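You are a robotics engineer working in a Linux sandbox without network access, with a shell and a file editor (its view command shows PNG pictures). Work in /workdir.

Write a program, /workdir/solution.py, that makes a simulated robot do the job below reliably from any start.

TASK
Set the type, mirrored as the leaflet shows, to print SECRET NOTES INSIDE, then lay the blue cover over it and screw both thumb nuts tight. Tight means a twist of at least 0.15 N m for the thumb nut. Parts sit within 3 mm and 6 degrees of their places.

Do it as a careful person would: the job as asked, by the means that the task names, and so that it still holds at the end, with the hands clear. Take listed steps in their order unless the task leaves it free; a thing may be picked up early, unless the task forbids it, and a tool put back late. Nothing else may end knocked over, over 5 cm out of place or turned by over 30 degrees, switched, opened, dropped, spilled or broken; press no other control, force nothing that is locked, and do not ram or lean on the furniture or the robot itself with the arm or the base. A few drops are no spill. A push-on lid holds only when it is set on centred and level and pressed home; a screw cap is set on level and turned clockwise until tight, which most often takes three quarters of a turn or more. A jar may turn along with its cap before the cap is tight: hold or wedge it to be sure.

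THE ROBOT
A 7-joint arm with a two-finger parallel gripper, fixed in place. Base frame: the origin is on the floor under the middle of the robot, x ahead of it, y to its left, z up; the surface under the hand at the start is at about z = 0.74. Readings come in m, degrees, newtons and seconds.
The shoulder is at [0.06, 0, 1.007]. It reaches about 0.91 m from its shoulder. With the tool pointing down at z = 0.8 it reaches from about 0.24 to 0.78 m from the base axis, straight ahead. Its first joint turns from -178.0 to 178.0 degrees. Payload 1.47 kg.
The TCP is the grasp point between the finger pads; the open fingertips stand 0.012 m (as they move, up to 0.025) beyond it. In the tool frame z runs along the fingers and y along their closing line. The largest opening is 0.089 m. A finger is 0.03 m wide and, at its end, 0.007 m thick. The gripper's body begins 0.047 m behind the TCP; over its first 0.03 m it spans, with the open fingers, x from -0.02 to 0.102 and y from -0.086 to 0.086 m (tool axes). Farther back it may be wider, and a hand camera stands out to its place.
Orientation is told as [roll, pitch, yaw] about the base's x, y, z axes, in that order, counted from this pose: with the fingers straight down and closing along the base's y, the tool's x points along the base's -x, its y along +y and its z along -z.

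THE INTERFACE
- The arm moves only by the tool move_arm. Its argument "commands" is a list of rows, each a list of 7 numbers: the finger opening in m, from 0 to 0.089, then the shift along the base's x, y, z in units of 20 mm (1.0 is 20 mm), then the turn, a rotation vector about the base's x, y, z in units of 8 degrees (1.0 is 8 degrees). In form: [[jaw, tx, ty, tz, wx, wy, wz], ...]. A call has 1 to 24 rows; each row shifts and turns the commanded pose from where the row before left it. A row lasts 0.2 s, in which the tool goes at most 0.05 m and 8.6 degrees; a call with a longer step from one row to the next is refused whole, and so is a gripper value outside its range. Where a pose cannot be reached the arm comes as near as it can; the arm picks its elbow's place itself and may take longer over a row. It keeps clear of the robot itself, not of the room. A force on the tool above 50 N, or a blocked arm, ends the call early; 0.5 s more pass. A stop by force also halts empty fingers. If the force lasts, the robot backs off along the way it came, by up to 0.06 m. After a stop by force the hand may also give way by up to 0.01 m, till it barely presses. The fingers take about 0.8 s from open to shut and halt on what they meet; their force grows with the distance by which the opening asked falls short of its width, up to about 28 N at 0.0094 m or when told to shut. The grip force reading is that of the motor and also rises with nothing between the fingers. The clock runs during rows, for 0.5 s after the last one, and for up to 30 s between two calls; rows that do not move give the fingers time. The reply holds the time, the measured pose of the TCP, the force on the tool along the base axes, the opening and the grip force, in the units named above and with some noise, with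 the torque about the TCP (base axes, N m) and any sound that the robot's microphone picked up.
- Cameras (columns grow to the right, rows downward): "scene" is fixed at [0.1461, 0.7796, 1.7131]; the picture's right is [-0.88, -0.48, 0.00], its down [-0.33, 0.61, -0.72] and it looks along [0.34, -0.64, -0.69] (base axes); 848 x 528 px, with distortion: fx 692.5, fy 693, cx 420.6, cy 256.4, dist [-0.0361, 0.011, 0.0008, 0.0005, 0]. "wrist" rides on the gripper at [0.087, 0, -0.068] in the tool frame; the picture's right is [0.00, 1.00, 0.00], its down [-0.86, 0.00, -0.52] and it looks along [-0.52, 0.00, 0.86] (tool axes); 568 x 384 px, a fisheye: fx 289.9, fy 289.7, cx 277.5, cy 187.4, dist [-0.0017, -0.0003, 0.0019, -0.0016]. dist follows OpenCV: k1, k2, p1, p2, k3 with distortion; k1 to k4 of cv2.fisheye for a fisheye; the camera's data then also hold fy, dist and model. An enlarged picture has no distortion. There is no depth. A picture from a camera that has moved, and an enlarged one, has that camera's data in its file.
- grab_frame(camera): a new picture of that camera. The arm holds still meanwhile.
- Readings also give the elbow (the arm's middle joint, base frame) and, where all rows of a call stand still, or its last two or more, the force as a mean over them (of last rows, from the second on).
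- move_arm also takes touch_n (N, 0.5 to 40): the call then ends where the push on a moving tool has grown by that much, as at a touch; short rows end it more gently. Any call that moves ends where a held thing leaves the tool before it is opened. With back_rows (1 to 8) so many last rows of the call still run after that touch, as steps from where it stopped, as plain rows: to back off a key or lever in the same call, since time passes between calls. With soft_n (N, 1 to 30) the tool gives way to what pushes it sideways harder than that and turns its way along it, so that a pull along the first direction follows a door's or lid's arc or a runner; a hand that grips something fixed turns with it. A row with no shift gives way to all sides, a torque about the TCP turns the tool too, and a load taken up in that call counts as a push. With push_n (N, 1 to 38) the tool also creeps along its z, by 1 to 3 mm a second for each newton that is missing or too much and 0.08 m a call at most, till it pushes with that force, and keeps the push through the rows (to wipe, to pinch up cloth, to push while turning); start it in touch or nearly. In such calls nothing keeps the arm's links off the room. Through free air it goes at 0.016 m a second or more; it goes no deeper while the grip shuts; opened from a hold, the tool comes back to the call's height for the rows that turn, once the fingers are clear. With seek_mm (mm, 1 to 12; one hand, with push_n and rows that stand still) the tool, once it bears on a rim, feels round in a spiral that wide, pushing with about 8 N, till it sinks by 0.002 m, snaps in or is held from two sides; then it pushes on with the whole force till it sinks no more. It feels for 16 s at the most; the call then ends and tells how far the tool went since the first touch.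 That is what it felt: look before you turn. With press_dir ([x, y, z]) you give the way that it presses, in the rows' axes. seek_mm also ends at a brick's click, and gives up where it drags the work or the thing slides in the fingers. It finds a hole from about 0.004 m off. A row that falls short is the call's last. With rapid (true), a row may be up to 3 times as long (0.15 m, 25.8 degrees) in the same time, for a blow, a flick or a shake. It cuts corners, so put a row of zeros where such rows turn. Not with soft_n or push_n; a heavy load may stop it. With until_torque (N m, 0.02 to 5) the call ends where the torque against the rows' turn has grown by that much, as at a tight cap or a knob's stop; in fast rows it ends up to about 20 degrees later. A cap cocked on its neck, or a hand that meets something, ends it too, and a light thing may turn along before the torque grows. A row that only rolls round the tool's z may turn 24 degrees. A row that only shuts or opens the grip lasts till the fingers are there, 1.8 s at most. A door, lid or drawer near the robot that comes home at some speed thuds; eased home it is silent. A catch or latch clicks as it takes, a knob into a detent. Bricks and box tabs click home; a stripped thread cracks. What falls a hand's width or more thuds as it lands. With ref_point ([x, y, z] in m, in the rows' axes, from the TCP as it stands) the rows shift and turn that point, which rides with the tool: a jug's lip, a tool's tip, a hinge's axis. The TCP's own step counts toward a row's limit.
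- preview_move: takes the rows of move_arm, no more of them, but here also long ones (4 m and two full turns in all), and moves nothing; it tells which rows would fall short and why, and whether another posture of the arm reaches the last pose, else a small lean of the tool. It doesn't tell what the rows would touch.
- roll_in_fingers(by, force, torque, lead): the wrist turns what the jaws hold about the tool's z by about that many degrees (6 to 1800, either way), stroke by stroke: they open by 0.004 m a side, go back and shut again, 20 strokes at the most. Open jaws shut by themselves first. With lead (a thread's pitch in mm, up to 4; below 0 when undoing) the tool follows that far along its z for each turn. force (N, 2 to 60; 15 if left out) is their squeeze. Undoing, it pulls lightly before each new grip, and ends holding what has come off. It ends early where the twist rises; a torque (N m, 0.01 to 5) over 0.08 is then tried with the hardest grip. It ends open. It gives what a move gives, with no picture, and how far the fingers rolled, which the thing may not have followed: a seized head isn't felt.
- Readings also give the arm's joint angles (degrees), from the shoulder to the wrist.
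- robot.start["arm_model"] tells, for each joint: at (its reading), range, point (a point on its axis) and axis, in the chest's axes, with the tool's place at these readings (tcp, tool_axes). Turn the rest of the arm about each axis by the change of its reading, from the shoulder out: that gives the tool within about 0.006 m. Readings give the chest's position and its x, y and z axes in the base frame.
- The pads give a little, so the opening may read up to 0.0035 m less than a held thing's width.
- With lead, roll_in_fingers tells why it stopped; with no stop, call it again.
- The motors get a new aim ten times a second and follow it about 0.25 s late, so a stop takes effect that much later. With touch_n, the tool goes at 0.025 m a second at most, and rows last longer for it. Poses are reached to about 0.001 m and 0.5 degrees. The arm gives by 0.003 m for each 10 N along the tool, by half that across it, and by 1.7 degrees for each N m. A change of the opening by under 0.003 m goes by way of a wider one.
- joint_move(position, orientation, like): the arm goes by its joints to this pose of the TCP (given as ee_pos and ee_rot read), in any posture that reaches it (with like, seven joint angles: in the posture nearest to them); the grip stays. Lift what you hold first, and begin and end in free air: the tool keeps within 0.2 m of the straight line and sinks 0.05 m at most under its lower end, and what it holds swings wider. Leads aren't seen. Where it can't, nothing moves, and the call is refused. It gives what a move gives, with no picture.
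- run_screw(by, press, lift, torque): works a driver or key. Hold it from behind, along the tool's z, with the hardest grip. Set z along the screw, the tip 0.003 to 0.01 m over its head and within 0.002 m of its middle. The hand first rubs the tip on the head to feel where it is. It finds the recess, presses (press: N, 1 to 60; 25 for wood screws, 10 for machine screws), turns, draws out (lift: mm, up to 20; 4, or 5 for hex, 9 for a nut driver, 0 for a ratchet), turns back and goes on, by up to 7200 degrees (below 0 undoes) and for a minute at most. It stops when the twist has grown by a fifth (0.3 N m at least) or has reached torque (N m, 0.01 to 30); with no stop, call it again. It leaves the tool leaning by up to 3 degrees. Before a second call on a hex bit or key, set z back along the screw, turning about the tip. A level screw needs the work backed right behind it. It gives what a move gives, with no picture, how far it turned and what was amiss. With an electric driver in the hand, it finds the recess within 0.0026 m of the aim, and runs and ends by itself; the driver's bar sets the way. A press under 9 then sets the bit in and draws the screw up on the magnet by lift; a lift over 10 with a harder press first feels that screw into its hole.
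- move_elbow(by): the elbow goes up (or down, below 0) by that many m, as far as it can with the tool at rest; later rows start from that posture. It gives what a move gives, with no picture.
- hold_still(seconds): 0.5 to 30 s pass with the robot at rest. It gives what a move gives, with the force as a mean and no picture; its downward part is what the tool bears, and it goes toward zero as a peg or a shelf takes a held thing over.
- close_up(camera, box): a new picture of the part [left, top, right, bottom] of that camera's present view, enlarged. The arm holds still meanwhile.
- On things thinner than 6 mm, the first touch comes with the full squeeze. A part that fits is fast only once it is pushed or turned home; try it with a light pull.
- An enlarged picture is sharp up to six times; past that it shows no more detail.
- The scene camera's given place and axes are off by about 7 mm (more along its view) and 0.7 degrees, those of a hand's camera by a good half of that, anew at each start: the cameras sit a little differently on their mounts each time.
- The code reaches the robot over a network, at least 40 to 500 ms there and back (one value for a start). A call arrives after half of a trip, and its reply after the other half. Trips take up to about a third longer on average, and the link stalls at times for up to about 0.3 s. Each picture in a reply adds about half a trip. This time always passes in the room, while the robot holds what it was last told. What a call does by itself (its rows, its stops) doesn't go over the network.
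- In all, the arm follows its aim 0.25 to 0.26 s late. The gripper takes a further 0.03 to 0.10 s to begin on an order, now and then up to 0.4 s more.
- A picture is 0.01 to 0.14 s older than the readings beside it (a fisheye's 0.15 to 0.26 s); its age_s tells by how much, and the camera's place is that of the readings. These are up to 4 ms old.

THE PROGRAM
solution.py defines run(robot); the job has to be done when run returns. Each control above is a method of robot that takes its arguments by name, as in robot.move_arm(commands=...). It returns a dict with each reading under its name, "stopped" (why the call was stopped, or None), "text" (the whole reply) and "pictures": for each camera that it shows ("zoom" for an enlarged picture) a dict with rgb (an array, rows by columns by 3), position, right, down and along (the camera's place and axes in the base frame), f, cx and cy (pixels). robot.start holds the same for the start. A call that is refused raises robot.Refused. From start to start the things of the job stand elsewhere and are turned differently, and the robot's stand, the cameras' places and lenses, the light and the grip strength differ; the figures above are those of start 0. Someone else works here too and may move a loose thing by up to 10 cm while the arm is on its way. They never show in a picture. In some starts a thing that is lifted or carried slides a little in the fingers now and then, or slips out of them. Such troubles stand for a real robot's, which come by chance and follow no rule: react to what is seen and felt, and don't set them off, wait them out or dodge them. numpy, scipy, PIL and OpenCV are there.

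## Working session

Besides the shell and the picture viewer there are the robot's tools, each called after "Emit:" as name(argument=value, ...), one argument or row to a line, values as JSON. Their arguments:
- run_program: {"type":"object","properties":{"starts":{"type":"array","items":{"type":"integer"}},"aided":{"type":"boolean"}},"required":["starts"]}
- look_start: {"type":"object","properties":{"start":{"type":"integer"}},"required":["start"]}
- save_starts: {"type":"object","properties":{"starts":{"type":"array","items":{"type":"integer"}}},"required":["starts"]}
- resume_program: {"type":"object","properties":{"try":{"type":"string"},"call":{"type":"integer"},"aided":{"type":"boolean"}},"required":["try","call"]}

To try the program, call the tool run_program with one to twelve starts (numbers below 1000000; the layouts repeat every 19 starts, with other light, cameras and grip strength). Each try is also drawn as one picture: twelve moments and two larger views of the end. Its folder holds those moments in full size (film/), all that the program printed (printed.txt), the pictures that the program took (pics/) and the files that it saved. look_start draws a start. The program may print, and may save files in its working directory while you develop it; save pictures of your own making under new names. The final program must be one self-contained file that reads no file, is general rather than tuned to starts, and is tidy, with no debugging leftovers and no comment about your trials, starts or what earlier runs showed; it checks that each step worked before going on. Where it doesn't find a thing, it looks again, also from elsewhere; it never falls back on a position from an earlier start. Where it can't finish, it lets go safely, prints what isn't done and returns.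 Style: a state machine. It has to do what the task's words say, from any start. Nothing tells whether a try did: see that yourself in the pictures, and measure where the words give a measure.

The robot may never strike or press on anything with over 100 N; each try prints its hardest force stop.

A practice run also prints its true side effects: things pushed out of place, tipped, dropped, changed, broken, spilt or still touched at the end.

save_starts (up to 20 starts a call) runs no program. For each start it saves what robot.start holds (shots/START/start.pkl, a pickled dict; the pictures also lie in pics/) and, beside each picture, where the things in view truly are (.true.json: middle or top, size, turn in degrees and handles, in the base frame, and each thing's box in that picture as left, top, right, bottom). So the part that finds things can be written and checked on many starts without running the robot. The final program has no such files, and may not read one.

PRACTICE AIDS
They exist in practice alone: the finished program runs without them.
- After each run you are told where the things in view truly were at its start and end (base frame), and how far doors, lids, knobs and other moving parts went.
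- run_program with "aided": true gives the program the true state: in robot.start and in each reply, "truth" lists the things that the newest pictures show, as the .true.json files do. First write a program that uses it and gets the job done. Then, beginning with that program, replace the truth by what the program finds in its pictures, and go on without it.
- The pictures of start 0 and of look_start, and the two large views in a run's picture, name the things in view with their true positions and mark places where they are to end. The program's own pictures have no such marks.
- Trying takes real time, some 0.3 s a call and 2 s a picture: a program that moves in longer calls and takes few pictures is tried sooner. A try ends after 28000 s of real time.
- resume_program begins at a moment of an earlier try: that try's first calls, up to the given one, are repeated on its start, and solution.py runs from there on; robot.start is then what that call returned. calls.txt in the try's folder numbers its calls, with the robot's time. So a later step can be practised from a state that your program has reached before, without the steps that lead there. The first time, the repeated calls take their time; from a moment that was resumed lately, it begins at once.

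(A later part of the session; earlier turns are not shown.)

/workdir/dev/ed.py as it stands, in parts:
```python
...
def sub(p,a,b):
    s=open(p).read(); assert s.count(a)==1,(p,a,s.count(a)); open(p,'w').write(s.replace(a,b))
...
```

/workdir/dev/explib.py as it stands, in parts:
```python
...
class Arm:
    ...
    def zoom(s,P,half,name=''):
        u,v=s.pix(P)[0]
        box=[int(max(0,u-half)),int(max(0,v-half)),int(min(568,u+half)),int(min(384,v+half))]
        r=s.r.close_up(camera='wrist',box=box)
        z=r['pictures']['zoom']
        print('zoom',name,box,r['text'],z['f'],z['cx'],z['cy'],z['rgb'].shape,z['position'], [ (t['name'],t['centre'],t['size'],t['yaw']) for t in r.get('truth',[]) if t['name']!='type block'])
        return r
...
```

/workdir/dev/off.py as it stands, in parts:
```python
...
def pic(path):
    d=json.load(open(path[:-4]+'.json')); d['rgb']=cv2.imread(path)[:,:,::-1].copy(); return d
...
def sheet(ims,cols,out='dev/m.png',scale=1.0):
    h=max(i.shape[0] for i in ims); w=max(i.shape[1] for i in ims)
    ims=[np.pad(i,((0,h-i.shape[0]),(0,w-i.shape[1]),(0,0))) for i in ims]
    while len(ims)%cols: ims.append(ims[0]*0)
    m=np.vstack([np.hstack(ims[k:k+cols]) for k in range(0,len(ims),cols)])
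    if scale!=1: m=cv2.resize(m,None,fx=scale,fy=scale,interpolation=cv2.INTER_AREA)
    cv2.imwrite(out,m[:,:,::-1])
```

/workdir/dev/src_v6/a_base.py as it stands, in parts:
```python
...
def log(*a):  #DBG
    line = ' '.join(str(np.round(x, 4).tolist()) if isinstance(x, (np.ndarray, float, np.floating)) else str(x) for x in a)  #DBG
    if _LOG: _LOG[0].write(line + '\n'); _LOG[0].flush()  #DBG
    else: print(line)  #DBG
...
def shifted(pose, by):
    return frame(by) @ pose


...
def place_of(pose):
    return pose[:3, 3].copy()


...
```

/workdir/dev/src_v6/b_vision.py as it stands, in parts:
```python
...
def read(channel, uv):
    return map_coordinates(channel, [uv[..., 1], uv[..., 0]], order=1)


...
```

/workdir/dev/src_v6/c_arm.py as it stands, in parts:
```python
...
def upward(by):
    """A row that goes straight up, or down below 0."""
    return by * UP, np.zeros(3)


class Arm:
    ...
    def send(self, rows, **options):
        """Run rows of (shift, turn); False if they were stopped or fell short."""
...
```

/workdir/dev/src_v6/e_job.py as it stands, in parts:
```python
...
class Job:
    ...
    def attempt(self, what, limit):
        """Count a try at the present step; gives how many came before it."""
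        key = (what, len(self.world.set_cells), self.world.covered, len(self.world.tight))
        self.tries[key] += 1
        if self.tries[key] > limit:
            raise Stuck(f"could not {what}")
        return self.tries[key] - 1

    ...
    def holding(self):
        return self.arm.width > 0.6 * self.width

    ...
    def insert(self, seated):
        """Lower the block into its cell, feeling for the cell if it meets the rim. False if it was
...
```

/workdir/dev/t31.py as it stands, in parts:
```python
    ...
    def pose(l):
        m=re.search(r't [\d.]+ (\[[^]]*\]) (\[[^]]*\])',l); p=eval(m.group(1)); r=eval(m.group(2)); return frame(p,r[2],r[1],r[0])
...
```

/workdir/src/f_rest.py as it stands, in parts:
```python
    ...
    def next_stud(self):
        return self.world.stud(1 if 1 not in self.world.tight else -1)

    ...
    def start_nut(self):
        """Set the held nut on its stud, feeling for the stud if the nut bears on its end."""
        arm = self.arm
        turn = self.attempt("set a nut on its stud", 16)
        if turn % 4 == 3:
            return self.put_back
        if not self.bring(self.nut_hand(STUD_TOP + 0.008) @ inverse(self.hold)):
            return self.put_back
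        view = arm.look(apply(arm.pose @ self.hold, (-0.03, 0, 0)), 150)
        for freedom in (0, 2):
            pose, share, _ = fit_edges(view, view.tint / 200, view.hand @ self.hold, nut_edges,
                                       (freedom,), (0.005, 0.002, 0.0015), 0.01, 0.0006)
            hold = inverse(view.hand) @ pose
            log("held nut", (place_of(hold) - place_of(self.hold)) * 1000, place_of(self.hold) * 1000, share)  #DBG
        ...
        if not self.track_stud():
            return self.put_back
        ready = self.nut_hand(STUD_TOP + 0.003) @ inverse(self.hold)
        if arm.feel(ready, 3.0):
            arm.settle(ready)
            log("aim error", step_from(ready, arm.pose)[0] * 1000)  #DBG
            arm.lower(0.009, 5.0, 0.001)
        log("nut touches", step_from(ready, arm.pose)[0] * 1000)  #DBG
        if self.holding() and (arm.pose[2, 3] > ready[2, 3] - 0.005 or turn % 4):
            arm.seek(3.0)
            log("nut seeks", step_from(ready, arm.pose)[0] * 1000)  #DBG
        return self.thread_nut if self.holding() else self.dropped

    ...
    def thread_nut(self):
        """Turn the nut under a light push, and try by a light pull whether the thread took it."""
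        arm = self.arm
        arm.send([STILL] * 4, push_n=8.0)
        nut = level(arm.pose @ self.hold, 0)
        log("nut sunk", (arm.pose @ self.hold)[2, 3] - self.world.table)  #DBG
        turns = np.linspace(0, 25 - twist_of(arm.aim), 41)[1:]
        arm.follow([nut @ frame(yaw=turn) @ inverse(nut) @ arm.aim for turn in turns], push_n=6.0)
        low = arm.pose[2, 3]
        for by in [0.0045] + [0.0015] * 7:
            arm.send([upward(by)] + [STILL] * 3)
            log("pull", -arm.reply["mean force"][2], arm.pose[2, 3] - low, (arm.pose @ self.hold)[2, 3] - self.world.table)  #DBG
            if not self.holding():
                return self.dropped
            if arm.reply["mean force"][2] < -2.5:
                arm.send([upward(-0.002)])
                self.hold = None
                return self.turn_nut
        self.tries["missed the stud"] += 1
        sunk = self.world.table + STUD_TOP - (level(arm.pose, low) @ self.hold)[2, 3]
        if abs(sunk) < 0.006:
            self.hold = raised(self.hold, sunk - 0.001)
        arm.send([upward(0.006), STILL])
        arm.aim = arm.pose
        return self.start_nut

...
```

Emit:
run_program(
  starts=[61,65,51,54,39,46],
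)

```text
start 61: the program ran to its end; ended at 383 s after 174 calls; force stops 0; side effects: none; picture: runs/042_start61/film.png
truly, at the start (base frame, m): type block middle [0.521, 0.106, 0.756], turned -166.0 degrees; type block middle [0.355, -0.271, 0.756], turned 32.0 degrees; type block middle [0.366, 0.202, 0.756], turned 131.0 degrees; type block middle [0.428, -0.407, 0.756], turned -26.0 degrees; type block middle [0.505, -0.26, 0.756], turned 60.0 degrees; type block middle [0.428, 0.026, 0.756], turned 44.0 degrees; type block middle [0.737, -0.304, 0.756], turned -5.0 degrees; type block middle [0.606, -0.236, 0.756], turned -10.0 degrees; type block middle [0.634, 0.114, 0.756], turned 157.0 degrees; type block middle [0.488, 0.284, 0.756], turned -65.0 degrees; type block middle [0.575, -0.429, 0.756], turned -63.0 degrees; type block middle [0.417, -0.102, 0.756], turned 17.0 degrees; type block middle [0.651, -0.33, 0.756], turned 132.0 degrees; type block middle [0.419, -0.047, 0.756], turned 115.0 degrees; type block middle [0.528, 0.222, 0.756], turned -84.0 degrees; type block middle [0.646, 0.214, 0.756], turned -17.0 degrees
truly, at the end (base frame, m): type block middle [0.521, 0.106, 0.756], turned -166.0 degrees; type block middle [0.355, -0.271, 0.756], turned 32.0 degrees; type block middle [0.366, 0.202, 0.756], turned 131.0 degrees; type block middle [0.428, -0.407, 0.756], turned -26.0 degrees; type block middle [0.505, -0.26, 0.756], turned 60.0 degrees; type block middle [0.428, 0.026, 0.756], turned 44.0 degrees; type block middle [0.737, -0.304, 0.756], turned -5.0 degrees; type block middle [0.606, -0.236, 0.756], turned -10.0 degrees; type block middle [0.634, 0.114, 0.756], turned 157.0 degrees;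 type block middle [0.488, 0.284, 0.756], turned -65.0 degrees; type block middle [0.575, -0.429, 0.756], turned -63.0 degrees; type block middle [0.417, -0.102, 0.756], turned 17.0 degrees; type block middle [0.651, -0.33, 0.756], turned 132.0 degrees; type block middle [0.419, -0.047, 0.756], turned 115.0 degrees; type block middle [0.528, 0.222, 0.756], turned -84.0 degrees; type block middle [0.646, 0.214, 0.756], turned -17.0 degrees
The type is set, the cover lies on it and both thumb nuts are tight.

start 65: the program ran to its end; ended at 492 s after 253 calls; force stops 0; side effects: none; picture: runs/042_start65/film.png
truly, at the start (base frame, m): type block middle [0.576, -0.263, 0.756], turned -92.0 degrees; type block middle [0.386, 0.02, 0.756], turned 41.0 degrees; type block middle [0.531, -0.184, 0.756], turned 66.0 degrees; type block middle [0.698, -0.184, 0.756], turned -22.0 degrees; type block middle [0.429, -0.161, 0.756], turned 75.0 degrees; type block middle [0.492, 0.167, 0.756], turned -99.0 degrees; type block middle [0.484, -0.046, 0.756], turned -73.0 degrees; type block middle [0.552, -0.306, 0.756], turned 147.0 degrees; type block middle [0.772, 0.221, 0.756], turned 81.0 degrees; type block middle [0.657, -0.253, 0.756], turned -79.0 degrees; type block middle [0.483, -0.183, 0.756], turned -58.0 degrees; type block middle [0.615, 0.267, 0.756], turned -39.0 degrees; type block middle [0.762, -0.191, 0.756], turned 59.0 degrees; type block middle [0.621, 0.136, 0.756], turned -9.0 degrees; type block middle [0.69, 0.271, 0.756], turned 150.0 degrees; type block middle [0.497, 0.255, 0.756], turned 131.0 degrees
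truly, at the end (base frame, m): type block middle [0.576, -0.263, 0.756], turned -92.0 degrees; type block middle [0.386, 0.02, 0.756], turned 41.0 degrees; type block middle [0.531, -0.184, 0.756], turned 66.0 degrees; type block middle [0.698, -0.184, 0.756], turned -22.0 degrees; type block middle [0.429, -0.161, 0.756], turned 75.0 degrees; type block middle [0.492, 0.167, 0.756], turned -99.0 degrees; type block middle [0.484, -0.046, 0.756], turned -73.0 degrees; type block middle [0.552, -0.306, 0.756], turned 147.0 degrees; type block middle [0.772, 0.221, 0.756], turned 81.0 degrees; type block middle [0.657, -0.253, 0.756], turned -79.0 degrees; type block middle [0.483, -0.183, 0.756], turned -58.0 degrees; type block middle [0.615, 0.267, 0.756], turned -39.0 degrees; type block middle [0.762, -0.191, 0.756], turned 59.0 degrees; type block middle [0.621, 0.136, 0.756], turned -9.0 degrees; type block middle [0.69, 0.271, 0.756], turned 150.0 degrees; type block middle [0.497, 0.255, 0.756], turned 131.0 degrees
The type is set, the cover lies on it and both thumb nuts are tight.

start 51: the program ran to its end; ended at 344 s after 177 calls; force stops 0; side effects: none; picture: runs/042_start51/film.png
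truly, at the start (base frame, m): type block middle [0.396, 0.161, 0.756], turned 170.0 degrees; type block middle [0.359, -0.07, 0.756], turned 135.0 degrees; type block middle [0.621, 0.234, 0.756], turned -142.0 degrees; type block middle [0.431, -0.144, 0.756], turned -174.0 degrees; type block middle [0.381, 0.034, 0.756], turned -155.0 degrees; type block middle [0.524, 0.327, 0.756], turned 87.0 degrees; type block middle [0.428, -0.268, 0.756], turned 110.0 degrees; type block middle [0.617, -0.122, 0.756], turned 82.0 degrees; type block middle [0.566, 0.396, 0.756], turned 83.0 degrees; type block middle [0.68, -0.161, 0.756], turned 4.0 degrees; type block middle [0.411, -0.091, 0.756], turned -74.0 degrees; type block middle [0.473, 0.27, 0.756], turned -21.0 degrees; type block middle [0.65, -0.256, 0.756], turned -128.0 degrees; type block middle [0.595, 0.31, 0.756], turned 172.0 degrees; type block middle [0.474, 0.465, 0.756], turned 170.0 degrees; type block middle [0.43, 0.058, 0.756], turned -175.0 degrees
truly, at the end (base frame, m): type block middle [0.396, 0.161, 0.756], turned 170.0 degrees; type block middle [0.359, -0.07, 0.756], turned 135.0 degrees; type block middle [0.691, 0.245, 0.756], turned -142.0 degrees; type block middle [0.431, -0.144, 0.756], turned -174.0 degrees; type block middle [0.381, 0.034, 0.756], turned -155.0 degrees; type block middle [0.524, 0.327, 0.756], turned 87.0 degrees; type block middle [0.428, -0.268, 0.756], turned 110.0 degrees; type block middle [0.617, -0.122, 0.756], turned 82.0 degrees; type block middle [0.566, 0.396, 0.756], turned 83.0 degrees; type block middle [0.68, -0.161, 0.756], turned 4.0 degrees; type block middle [0.411, -0.091, 0.756], turned -74.0 degrees; type block middle [0.473,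 0.27, 0.756], turned -21.0 degrees; type block middle [0.65, -0.256, 0.756], turned -128.0 degrees; type block middle [0.595, 0.31, 0.756], turned 172.0 degrees; type block middle [0.474, 0.465, 0.756], turned 170.0 degrees; type block middle [0.43, 0.058, 0.756], turned -175.0 degrees
The type is set, the cover lies on it and both thumb nuts are tight.

start 54: the program ran to its end; ended at 384 s after 165 calls; force stops 0; side effects: none; picture: runs/042_start54/film.png
truly, at the start (base frame, m): type block middle [0.448, -0.03, 0.756], turned 33.0 degrees; type block middle [0.612, -0.224, 0.756], turned 149.0 degrees; type block middle [0.782, 0.191, 0.756], turned -178.0 degrees; type block middle [0.417, -0.162, 0.756], turned 69.0 degrees; type block middle [0.405, -0.1, 0.756], turned 125.0 degrees; type block middle [0.561, 0.214, 0.756], turned -142.0 degrees; type block middle [0.575, -0.331, 0.756], turned -179.0 degrees; type block middle [0.399, -0.335, 0.756], turned -20.0 degrees; type block middle [0.672, 0.163, 0.756], turned -94.0 degrees; type block middle [0.457, 0.184, 0.756], turned -136.0 degrees; type block middle [0.452, -0.377, 0.756], turned 120.0 degrees; type block middle [0.483, 0.129, 0.756], turned 61.0 degrees; type block middle [0.629, -0.354, 0.756], turned -88.0 degrees; type block middle [0.86, 0.164, 0.756], turned -72.0 degrees; type block middle [0.651, 0.31, 0.756], turned -8.0 degrees; type block middle [0.752, 0.072, 0.756], turned 96.0 degrees
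truly, at the end (base frame, m): type block middle [0.448, -0.03, 0.756], turned 33.0 degrees; type block middle [0.612, -0.224, 0.756], turned 149.0 degrees; type block middle [0.782, 0.191, 0.756], turned -178.0 degrees; type block middle [0.417, -0.162, 0.756], turned 69.0 degrees; type block middle [0.405, -0.1, 0.756], turned 125.0 degrees; type block middle [0.561, 0.214, 0.756], turned -142.0 degrees; type block middle [0.575, -0.331, 0.756], turned -179.0 degrees; type block middle [0.399, -0.335, 0.756], turned -20.0 degrees; type block middle [0.672, 0.163, 0.756], turned -94.0 degrees; type block middle [0.457, 0.184, 0.756], turned -136.0 degrees; type block middle [0.452, -0.377, 0.756], turned 120.0 degrees; type block middle [0.483, 0.129, 0.756], turned 61.0 degrees; type block middle [0.629, -0.354, 0.756], turned -88.0 degrees; type block middle [0.86, 0.164, 0.756], turned -72.0 degrees; type block middle [0.651, 0.31, 0.756], turned -8.0 degrees; type block middle [0.752, 0.072, 0.756], turned 96.0 degrees
The type is set, the cover lies on it and both thumb nuts are tight.

start 39: the program ran to its end; ended at 294 s after 138 calls; force stops 0; side effects: none; picture: runs/042_start39/film.png
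truly, at the start (base frame, m): type block middle [0.404, 0.146, 0.756], turned 100.0 degrees; type block middle [0.438, -0.154, 0.756], turned -156.0 degrees; type block middle [0.759, 0.241, 0.756], turned 105.0 degrees; type block middle [0.548, -0.144, 0.756], turned -85.0 degrees; type block middle [0.594, -0.118, 0.756], turned -54.0 degrees; type block middle [0.543, 0.409, 0.756], turned -39.0 degrees; type block middle [0.377, -0.135, 0.756], turned -151.0 degrees; type block middle [0.655, -0.111, 0.756], turned -17.0 degrees; type block middle [0.496, 0.365, 0.756], turned -31.0 degrees; type block middle [0.768, 0.297, 0.756], turned -72.0 degrees; type block middle [0.766, -0.167, 0.756], turned 56.0 degrees; type block middle [0.402, -0.072, 0.756], turned -94.0 degrees; type block middle [0.741, -0.088, 0.756], turned 2.0 degrees; type block middle [0.433, 0.251, 0.756], turned -111.0 degrees; type block middle [0.65, 0.432, 0.756], turned -128.0 degrees; type block middle [0.429, 0.194, 0.756], turned 41.0 degrees
truly, at the end (base frame, m): type block middle [0.404, 0.146, 0.756], turned 100.0 degrees; type block middle [0.438, -0.154, 0.756], turned -156.0 degrees; type block middle [0.759, 0.241, 0.756], turned 105.0 degrees; type block middle [0.548, -0.144, 0.756], turned -85.0 degrees; type block middle [0.594, -0.118, 0.756], turned -54.0 degrees; type block middle [0.543, 0.409, 0.756], turned -39.0 degrees; type block middle [0.377, -0.135, 0.756], turned -151.0 degrees; type block middle [0.655, -0.111, 0.756], turned -17.0 degrees; type block middle [0.496, 0.365, 0.756], turned -31.0 degrees; type block middle [0.768, 0.297, 0.756], turned -72.0 degrees; type block middle [0.766, -0.167, 0.756], turned 56.0 degrees; type block middle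 [0.402, -0.072, 0.756], turned -94.0 degrees; type block middle [0.741, -0.088, 0.756], turned 2.0 degrees; type block middle [0.433, 0.251, 0.756], turned -111.0 degrees; type block middle [0.65, 0.432, 0.756], turned -128.0 degrees; type block middle [0.429, 0.194, 0.756], turned 41.0 degrees
The type is set, the cover lies on it and both thumb nuts are tight.

start 46: the program ran to its end; ended at 385 s after 200 calls; force stops 0; side effects: none; picture: runs/042_start46/film.png
truly, at the start (base frame, m): type block middle [0.576, -0.263, 0.756], turned -92.0 degrees; type block middle [0.386, 0.02, 0.756], turned 41.0 degrees; type block middle [0.531, -0.184, 0.756], turned 66.0 degrees; type block middle [0.698, -0.184, 0.756], turned -22.0 degrees; type block middle [0.429, -0.161, 0.756], turned 75.0 degrees; type block middle [0.492, 0.167, 0.756], turned -99.0 degrees; type block middle [0.484, -0.046, 0.756], turned -73.0 degrees; type block middle [0.552, -0.306, 0.756], turned 147.0 degrees; type block middle [0.772, 0.221, 0.756], turned 81.0 degrees; type block middle [0.658, -0.253, 0.756], turned -79.0 degrees; type block middle [0.483, -0.183, 0.756], turned -58.0 degrees; type block middle [0.615, 0.267, 0.756], turned -39.0 degrees; type block middle [0.762, -0.191, 0.756], turned 59.0 degrees; type block middle [0.621, 0.137, 0.756], turned -9.0 degrees; type block middle [0.69, 0.271, 0.756], turned 150.0 degrees; type block middle [0.497, 0.255, 0.756], turned 131.0 degrees
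truly, at the end (base frame, m): type block middle [0.576, -0.263, 0.756], turned -92.0 degrees; type block middle [0.386, 0.02, 0.756], turned 41.0 degrees; type block middle [0.531, -0.184, 0.756], turned 66.0 degrees; type block middle [0.698, -0.184, 0.756], turned -22.0 degrees; type block middle [0.429, -0.161, 0.756], turned 75.0 degrees; type block middle [0.492, 0.167, 0.756], turned -99.0 degrees; type block middle [0.484, -0.046, 0.756], turned -73.0 degrees; type block middle [0.552, -0.306, 0.756], turned 147.0 degrees; type block middle [0.772, 0.221, 0.756], turned 81.0 degrees; type block middle [0.658, -0.253, 0.756], turned -79.0 degrees; type block middle [0.483, -0.183, 0.756], turned -58.0 degrees; type block middle [0.615, 0.267, 0.756], turned -39.0 degrees; type block middle [0.762, -0.191, 0.756], turned 59.0 degrees; type block middle [0.621, 0.137, 0.756], turned -9.0 degrees; type block middle [0.69, 0.271, 0.756], turned 150.0 degrees; type block middle [0.497, 0.255, 0.756], turned 131.0 degrees
The type is set, the cover lies on it and both thumb nuts are tight.
```

```bash
cd /workdir; for s in 61 65 51 54 39 46; do echo "== $s"; grep -h "OFFSET\|nut touches\|nut seeks\|nut sunk\|^pull\|DROPPED\|STATE put_back\|STATE park\|^plate" runs/042_start$s/log.txt | sed -n '/OFFSET/,$p' | cut -c1-110 | awk '/^pull/{p=p" "$2; next} {if(p){print "  pulls"p; p=""} print}' ; done
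```

```text
== 61
OFFSET -2.3851 0.5245
nut touches [0.1171, 0.5058, -3.5315]
nut seeks [-0.7829, -4.8942, -8.5315]
nut sunk 0.0265
  pulls 2.91
plate [515.9147, -70.8182] -90.3046 share 0.5
plate [518.8607, -72.2827] -90.0154 share 0.7
OFFSET -1.4384 2.2662
nut touches [-0.2976, -0.5345, -6.5489]
nut sunk 0.0284
  pulls 4.71
plate [515.1107, -70.667] -90.0385 share 0.5556
plate [517.4596, -70.3807] -89.8121 share 1.0
== 65
OFFSET -3.0998 0.5757
nut touches [0.2232, 0.2509, -3.0188]
nut seeks [-2.2768, -2.1491, -10.6188]
nut sunk 0.0246
  pulls 2.2 0.84 0.53 0.18 0.35 0.55 0.38 0.34
plate [567.2446, -23.4434] -91.7092 share 0.7
OFFSET 1.6638 -0.3771
nut touches [-0.163, 0.3605, -5.6955]
nut seeks [-2.363, 8.3605, -6.2955]
nut sunk 0.0287
  pulls 0.31 0.2 0.47 0.17 0.41 0.23 0.29 0.53
STATE put_back 489 ('nut', [0.3498, -0.0533, 0.7406], 0)
STATE park 491 ('nut', [0.3498, -0.0533, 0.7406], 0)
plate [565.8235, -24.1798] -91.6976 share 1.0
plate [566.1043, -23.6529] -91.9006 share 0.7
OFFSET 1.511 1.0482
nut touches [0.1935, -0.0118, -3.2517]
nut seeks [-1.7065, -1.9118, -8.3517]
nut sunk 0.0266
  pulls 4.32
plate [565.8303, -24.0079] -92.0033 share 0.7
plate [567.2496, -24.6469] -91.972 share 0.8
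OFFSET -1.0581 -1.1422
nut touches [1.2039, -0.5531, -3.0756]
nut seeks [-1.7961, 0.2469, -9.1756]
nut sunk 0.0258
  pulls 4.16
plate [566.8258, -26.0462] -91.7667 share 0.88
plate [565.2324, -25.7026] -91.723 share 1.0
== 51
OFFSET 3.2811 -0.618
nut touches [-0.1638, -0.3655, -2.9814]
nut seeks [-3.6638, 3.9345, -7.9814]
nut sunk 0.027
  pulls 4.39
plate [518.0704, 80.3218] -89.7342 share 0.4722
plate [518.3861, 80.0457] -89.6884 share 0.6176
OFFSET -0.0296 -3.1296
nut touches [0.2579, -0.5468, -4.2402]
nut seeks [3.7579, 2.5532, -9.5402]
nut sunk 0.0255
  pulls 4.53
plate [521.2785, 79.7697] -89.4016 share 0.8
plate [520.0845, 79.4133] -89.5927 share 1.0
== 54
OFFSET 0.0133 -1.9486
nut touches [-0.7078, -1.0355, -2.8934]
nut seeks [-5.7078, 0.9645, -8.5934]
nut sunk 0.0264
  pulls 0.89 3.77
plate [566.744, -71.3874] -91.5614 share 0.7
plate [567.662, -73.6364] -91.6623 share 0.8
OFFSET 2.7751 1.6232
nut touches [0.1588, -0.322, -3.155]
nut seeks [-3.4412, 1.578, -8.055]
nut sunk 0.0269
  pulls 2.27 5.62
plate [571.2723, -72.3577] -91.6768 share 0.7083
plate [567.6906, -70.5452] -91.8135 share 1.0
== 39
OFFSET 1.9693 -1.6544
nut touches [-0.0084, -0.0414, -2.3657]
nut seeks [-4.3084, 2.3586, -6.7657]
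nut sunk 0.0282
  pulls 3.74
plate [570.0071, 80.6718] -90.7906 share 0.6
plate [568.6629, 80.4475] -90.7564 share 0.7
OFFSET -1.4859 0.5728
nut touches [-0.2844, 0.0422, -6.1518]
nut sunk 0.0288
  pulls 2.26 5.48
plate [568.3947, 80.3641] -90.6895 share 0.6
plate [568.5732, 80.6289] -90.6648 share 1.0
== 46
OFFSET 0.9399 -3.1698
nut touches [1.0554, -0.571, -2.83]
nut seeks [0.6554, 4.729, -8.13]
nut sunk 0.0269
  pulls 4.6
plate [569.427, -19.2317] -90.5182 share 0.5
plate [569.3131, -20.5575] -90.5963 share 0.8
OFFSET -1.0518 2.5657
nut touches [0.2881, -0.9143, -6.7004]
nut sunk 0.0282
  pulls 3.95
plate [569.2679, -20.8637] -90.5732 share 0.8
plate [570.0903, -19.1747] -90.4591 share 1.0
```

```bash
cd /workdir && grep -h -B1 "nut seeks" runs/042_start*/log.txt | grep "#" | sed 's/.* q \[[^]]*\]//' | cut -c1-260
```

```text
 the tool went since the first touch: [-0.0045, 0.0023, -0.0044] stopped in row 3: it sank and bears again, or is held from two sides; the commanded pose is now the measured one
 the tool went since the first touch: [-0.0009, 0.0055, -0.005] stopped in row 3: it sank and bears again, or is held from two sides; the commanded pose is now the measured one
 the tool went since the first touch: [-0.0038, 0.0045, -0.0047] stopped in row 3: it sank and bears again, or is held from two sides; the commanded pose is now the measured one
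 the tool went since the first touch: [0.0032, 0.003, -0.0052] stopped in row 3: it sank and bears again, or is held from two sides; the commanded pose is now the measured one
 the tool went since the first touch: [-0.0052, 0.0019, -0.0057]
 the tool went since the first touch: [-0.0045, 0.002, -0.0047] stopped in row 3: it sank and bears again, or is held from two sides; the commanded pose is now the measured one
 the tool went since the first touch: [-0.0012, -0.0053, -0.0048] stopped in row 3: it sank and bears again, or is held from two sides; the commanded pose is now the measured one
 the tool went since the first touch: [-0.0031, -0.0022, -0.0074] stopped in row 3: it sank and bears again, or is held from two sides; the commanded pose is now the measured one
 the tool went since the first touch: [-0.0024, 0.0082, -0.0007]
 the tool went since the first touch: [-0.0026, -0.0017, -0.0051] stopped in row 3: it sank and bears again, or is held from two sides; the commanded pose is now the measured one
 the tool went since the first touch: [-0.0025, 0.0007, -0.0058] stopped in row 3: it sank and bears again, or is held from two sides; the commanded pose is now the measured one
```

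```bash
cd /workdir && grep -n "picture\|OFFSET\|held nut\|STATE" runs/042_start65/log.txt | sed -n '/start_nut/,$p' | cut -c1-120 | head -24; python3 - <<'E'
import sys,re; sys.path.insert(0,'dev')
from off import *
t=open('runs/042_start65/log.txt').read()
t=t[t.index('STATE start_nut'):]
ns=[int(x) for x in re.findall(r'#(\d+) picture',t)][:4]
fs=sorted(glob.glob('runs/042_start65/pics/*zoom.png'))
print(ns,[f[-12:-9] for f in fs][-22:])
E
```

```text
135:STATE start_nut 254 ('nut', [0.4054, -0.0723, 0.7406], 0)
137:STATE put_back 259 ('nut', [0.4054, -0.0723, 0.7406], 0)
138:STATE dropped 259 ('nut', [0.4054, -0.0723, 0.7406], 0)
141:STATE look_around 261 ('nut', [0.4556, -0.0855, 0.8352], -135)
146:   #91 picture off [-0.2, -0.0, 0.1] opening 0.0882
150:   #95 picture off [-0.4, 0.2, 0.1] opening 0.0882
155:STATE choose 295 ('nut', [0.4556, -0.0855, 0.8352], -135)
156:STATE fetch 296 ('nut', [0.4186, -0.0801, 0.7406], 0)
160:   #99 picture off [0.2, -0.2, 0.0] opening 0.0403
162:STATE take 305 ('nut', [0.4193, -0.0789, 0.7406], 0)
171:STATE look_around 312 ('nut', [0.4193, -0.0789, 0.7406], 0)
176:   #111 picture off [0.2, 0.1, -0.2] opening 0.089
180:   #115 picture off [-0.2, 0.1, 0.0] opening 0.089
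185:STATE choose 332 ('nut', [0.4193, -0.0789, 0.7406], 0)
186:STATE fetch 332 ('nut', [0.35, -0.0545, 0.7406], 0)
190:   #119 picture off [-0.1, -0.1, 0.0] opening 0.0401
192:STATE take 341 ('nut', [0.3498, -0.0533, 0.7406], 0)
198:STATE start_nut 344 ('nut', [0.3498, -0.0533, 0.7406], 0)
201:   #126 picture off [0.4, 0.4, -0.1] opening 0.0268
202:held nut [-0.2047, -0.0, 0.0004] [-0.0256, 0.0, -27.2325] 0.8409
203:   #127 picture off [0.4, 0.4, 0.0] opening 0.0268
204:   #128 picture off [0.5, 0.4, 0.0] opening 0.0268
206:OFFSET -3.0998 0.5757
217:STATE thread_nut 383 ('nut', [0.3498, -0.0533, 0.7406], 0)
[91, 95, 99, 111] ['141', '149', '150', '151', '176', '177', '178', '211', '215', '220', '228', '229', '230', '247', '248', '254', '263', '264', '265', '283', '284', '288']
```

```bash
cd /workdir && sed -n '204,250p' runs/042_start65/log.txt | sed 's/ q \[[^]]*\]//' | cut -c1-210; python3 - <<'E'
import sys,re; sys.path.insert(0,'dev')
from off import *
ims=[pic(f'runs/042_start65/pics/{n}_zoom.png')['rgb'] for n in ('149','150','176','228','229','247')]
sheet(ims,3,scale=0.8)
E
```

```text
   #128 picture off [0.5, 0.4, 0.0] opening 0.0268
plate [568.8791, -20.898] -90.6257 share 0.7
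OFFSET -3.0998 0.5757
   #129 t 247.9 [0.5654, -0.1177, 0.8026] [-0.1, 0.0, -38.4] e [0.5, 0.8, -0.2] F [0.7, -0.4, -0.8] Tz 0.01 w 0.0268
   #130 t 248.9 [0.5654, -0.1179, 0.8023] [-0.1, 0.1, -38.4] e [0.8, 1.0, -0.7] F [0.6, -0.4, -0.9] Tz -0.02 w 0.0268
   #131 t 249.9 [0.5645, -0.1186, 0.8031] [-0.1, 0.1, -37.9] e [0.3, 0.6, -0.2] F [-0.5, 0.3, 0.2] Tz 0.03 w 0.0268
   #132 t 250.8 [0.5647, -0.1183, 0.8027] [0.4, -0.1, -37.9] e [0.2, 0.8, -0.4] F [-0.7, 0.4, 0.1] Tz 0.0 w 0.0268
   #133 t 251.8 [0.565, -0.1184, 0.8028] [-0.2, -0.2, -38.2] e [0.4, 0.8, -0.4] F [0.3, -0.1, -1.5] Tz -0.02 w 0.0268
aim error [0.1232, 0.0509, -0.0188]
   #134 t 253.8 [0.5651, -0.1182, 0.7998] [-0.2, -0.2, -38.2] e [0.0, 0.0, 0.0] F [0.3, 0.2, 0.0] Tz 0.01 w 0.0268 stopped in row 7: the force on the tool changed by as much as was asked; the commanded pose now
nut touches [0.2232, 0.2509, -3.0188]
   #135 t 264.9 [0.5626, -0.1206, 0.7922] [0.1, -1.5, -38.8] e [0.0, 0.0, 0.0] F [-0.7, 0.9, -0.2] Tz 0.03 w 0.026 the tool went since the first touch: [-0.0031, -0.0022, -0.0074] stopped in row 3: it sank and 
nut seeks [-2.2768, -2.1491, -10.6188]
STATE thread_nut 383 ('nut', [0.3498, -0.0533, 0.7406], 0)
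   #136 t 266.3 [0.5633, -0.1209, 0.7924] [0.1, -1.6, -38.9] e [0.0, 0.0, 0.0] F [-2.1, -0.4, 8.0] Tz 0.02 w 0.026
nut sunk 0.0246
   #137 t 271.6 [0.5643, -0.122, 0.7925] [-0.1, -1.0, 135.2] e [0.0, 0.0, 0.0] F [-1.7, -0.7, 6.4] Tz 0.0 w 0.026
   #138 t 275.4 [0.5632, -0.1218, 0.7926] [-0.1, -1.5, 11.6] e [0.0, 0.0, 0.0] F [0.3, 0.6, 5.7] Tz 0.02 w 0.026
   #139 t 276.8 [0.5626, -0.1216, 0.7939] [-0.1, -1.3, 11.6] e [-0.6, 0.2, -3.2] F [1.6, -1.8, -2.6] Tz -0.04 w 0.026
pull 2.2 0.0013 0.0261
   #140 t 278.1 [0.5629, -0.1213, 0.7958] [0.0, -1.4, 11.6] e [-0.3, 0.5, -2.8] F [-0.1, 1.3, 0.0] Tz 0.03 w 0.026
pull 0.84 0.0032 0.028
   #141 t 279.5 [0.5628, -0.1214, 0.7973] [0.0, -1.4, 11.6] e [-0.4, 0.4, -2.8] F [-0.9, 0.5, -0.5] Tz 0.02 w 0.026
pull 0.53 0.0047 0.0295
   #142 t 280.9 [0.5628, -0.1213, 0.7983] [0.0, -1.4, 11.6] e [-0.4, 0.5, -3.3] F [-0.8, -0.6, -0.5] Tz -0.01 w 0.026
pull 0.18 0.0057 0.0305
   #143 t 282.2 [0.5627, -0.1214, 0.8003] [0.0, -1.4, 11.6] e [-0.5, 0.4, -2.8] F [0.5, 0.2, -0.7] Tz 0.01 w 0.026
pull 0.35 0.0077 0.0325
   #144 t 283.6 [0.5627, -0.1213, 0.8012] [0.0, -1.4, 11.6] e [-0.5, 0.5, -3.4] F [-0.6, -0.3, -0.7] Tz 0.01 w 0.026
pull 0.55 0.0086 0.0334
   #145 t 285.0 [0.5627, -0.1213, 0.803] [0.0, -1.4, 11.6] e [-0.5, 0.5, -3.1] F [-0.8, 0.2, -0.4] Tz 0.0 w 0.026
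pull 0.38 0.0104 0.0352
   #146 t 286.3 [0.5627, -0.1212, 0.8049] [0.0, -1.4, 11.6] e [-0.5, 0.6, -2.7] F [0.2, 0.1, -0.4] Tz -0.03 w 0.026
pull 0.34 0.0123 0.0371
   #147 t 287.3 [0.5624, -0.1211, 0.8104] [0.0, -1.4, 11.6] e [-0.8, 0.7, -3.2] F [-0.8, 0.6, -0.6] Tz -0.03 w 0.026
STATE start_nut 417 ('nut', [0.3498, -0.0533, 0.7406], 0)
   #148 t 292.7 [0.5653, -0.1183, 0.808] [0.0, -1.0, -171.0] e [1.5, 1.3, -0.9] F [-1.1, 0.4, -0.7] Tz 0.0 w 0.026
   #149 t 297.2 [0.5673, -0.1175, 0.8063] [-0.1, -0.1, -38.1] e [2.4, 1.0, -1.5] F [0.7, -0.7, -1.3] Tz 0.0 w 0.026
   #150 picture off [-0.2, -0.0, 0.1] opening 0.026
held nut [3.8986, 0.0, -0.0068] [-0.2303, -0.0, -27.2322] 0.6512
   #151 picture off [-0.2, -0.0, 0.1] opening 0.026
   #152 picture off [-0.2, -0.0, 0.1] opening 0.026
plate [567.2446, -23.4434] -91.7092 share 0.7
OFFSET 1.6638 -0.3771
   #153 t 299.3 [0.5645, -0.1184, 0.8015] [0.0, -0.2, -38.2] e [1.4, 1.1, -1.3] F [-0.2, 0.1, -0.4] Tz 0.0 w 0.026
   #154 t 300.2 [0.5636, -0.1189, 0.8027] [-0.1, -0.2, -38.7] e [1.4, 1.2, -0.9] F [0.7, -0.6, -0.1] Tz -0.02 w 0.026
   #155 t 301.2 [0.5636, -0.1189, 0.8026] [-0.1, -0.1, -38.7] e [1.7, 1.5, -1.0] F [0.2, 1.3, -0.5] Tz -0.03 w 0.026
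```

View /workdir/dev/m.png

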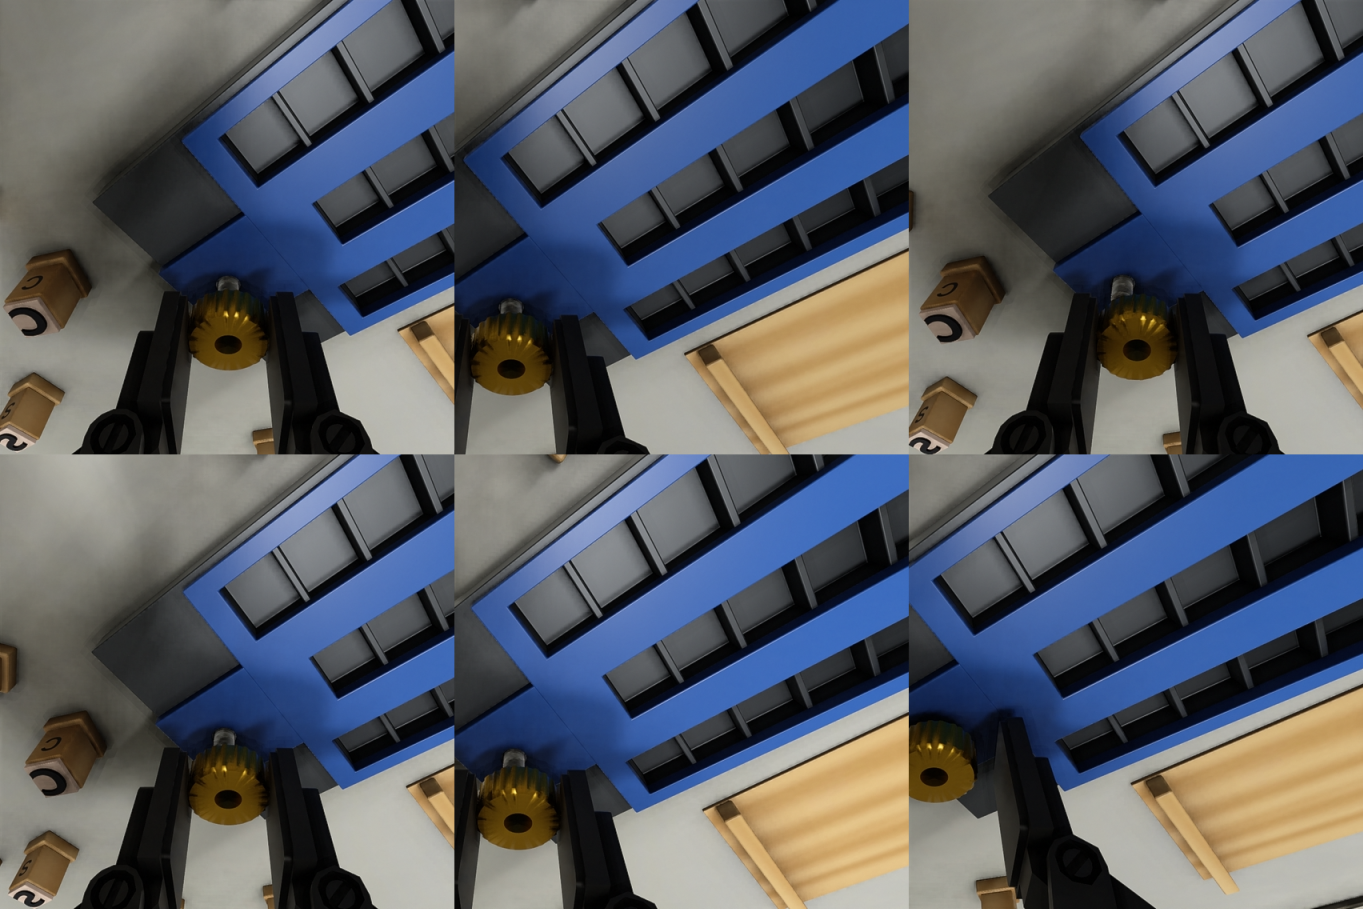

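```bash
cd /workdir && python3 - <<'E'
import sys; sys.path.insert(0,'dev')
from ed import *
sub(F,'''        turn = self.attempt("set a nut on its stud", 16)
        if turn % 4 == 3:
''','''        if self.attempt("set a nut on its stud", 21) % 3 == 2:
''')
sub(F,'''        if self.holding() and (arm.pose[2, 3] > ready[2, 3] - 0.005 or turn % 4):
''','''        if self.holding() and arm.pose[2, 3] > ready[2, 3] - 0.0046:
''')
sub(F,'''                arm.send([upward(-0.002)])
                self.hold = None
                return self.turn_nut
''','''                arm.send([upward(-0.002)])
                dragged = place_of(arm.pose @ self.hold) - place_of(self.next_stud())
                log("dragged", dragged * 1000)  #DBG
                self.world.plate = shifted(self.world.plate, dragged * [0.5, 0.5, 0])
                self.hold = None
                return self.turn_nut
''')
E
sed -n '/def track_stud/,/def regain_nut/p' src/f_rest.py; sh dev/build.sh
```

```text
    def track_stud(self):
        """Bring the plate's pose up to date from above a stud, by the letters next to it or else
        by the plate's corner; False if neither is where it was."""
        arm, stud = self.arm, self.next_stud()
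        letters = (place_of(stud) + place_of(self.world.plate)) / 2 + LETTER_HEIGHT * UP
        if self.track_type(arm.look(letters, 130)):
            return True
        view = arm.look(apply(arm.pose, (-0.03, 0, -0.02)), 150)
        for height in (NUT_SEAT, STUD_TOP - 0.004, STUD_TOP + 0.008):
            view.hide(nut_corners(raised(stud, height)))
        return self.track_plate(view)

    def start_nut(self):
        """Set the held nut on its stud, feeling for the stud if the nut bears on its end."""
        arm = self.arm
        if self.attempt("set a nut on its stud", 21) % 3 == 2:
            return self.put_back
        if not self.bring(self.nut_hand(STUD_TOP + 0.008) @ inverse(self.hold)):
            return self.put_back
        view = arm.look(apply(arm.pose @ self.hold, (-0.03, 0, 0)), 150)
        for freedom in (0, 2):
            pose, share, _ = fit_edges(view, view.tint / 200, view.hand @ self.hold, nut_edges,
                                       (freedom,), (0.005, 0.002, 0.0015), 0.01, 0.0006)
            hold = inverse(view.hand) @ pose
            log("held nut", (place_of(hold) - place_of(self.hold)) * 1000, place_of(self.hold) * 1000, share)  #DBG
            likely = apart(hold, self.hold) < 0.0013 or self.tries["missed the stud"] % 2
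            if share > 0.4 and likely:
                self.hold = hold
                break
        if not self.track_stud():
            return self.put_back
        ready = self.nut_hand(STUD_TOP + 0.003) @ inverse(self.hold)
        if arm.feel(ready, 3.0):
            arm.settle(ready)
            log("aim error", step_from(ready, arm.pose)[0] * 1000)  #DBG
            arm.lower(0.009, 5.0, 0.001)
        log("nut touches", step_from(ready, arm.pose)[0] * 1000)  #DBG
        if self.holding() and arm.pose[2, 3] > ready[2, 3] - 0.0046:
            arm.seek(3.0)
            log("nut seeks", step_from(ready, arm.pose)[0] * 1000)  #DBG
        return self.thread_nut if self.holding() else self.dropped

    def regain_nut(self):
built
```

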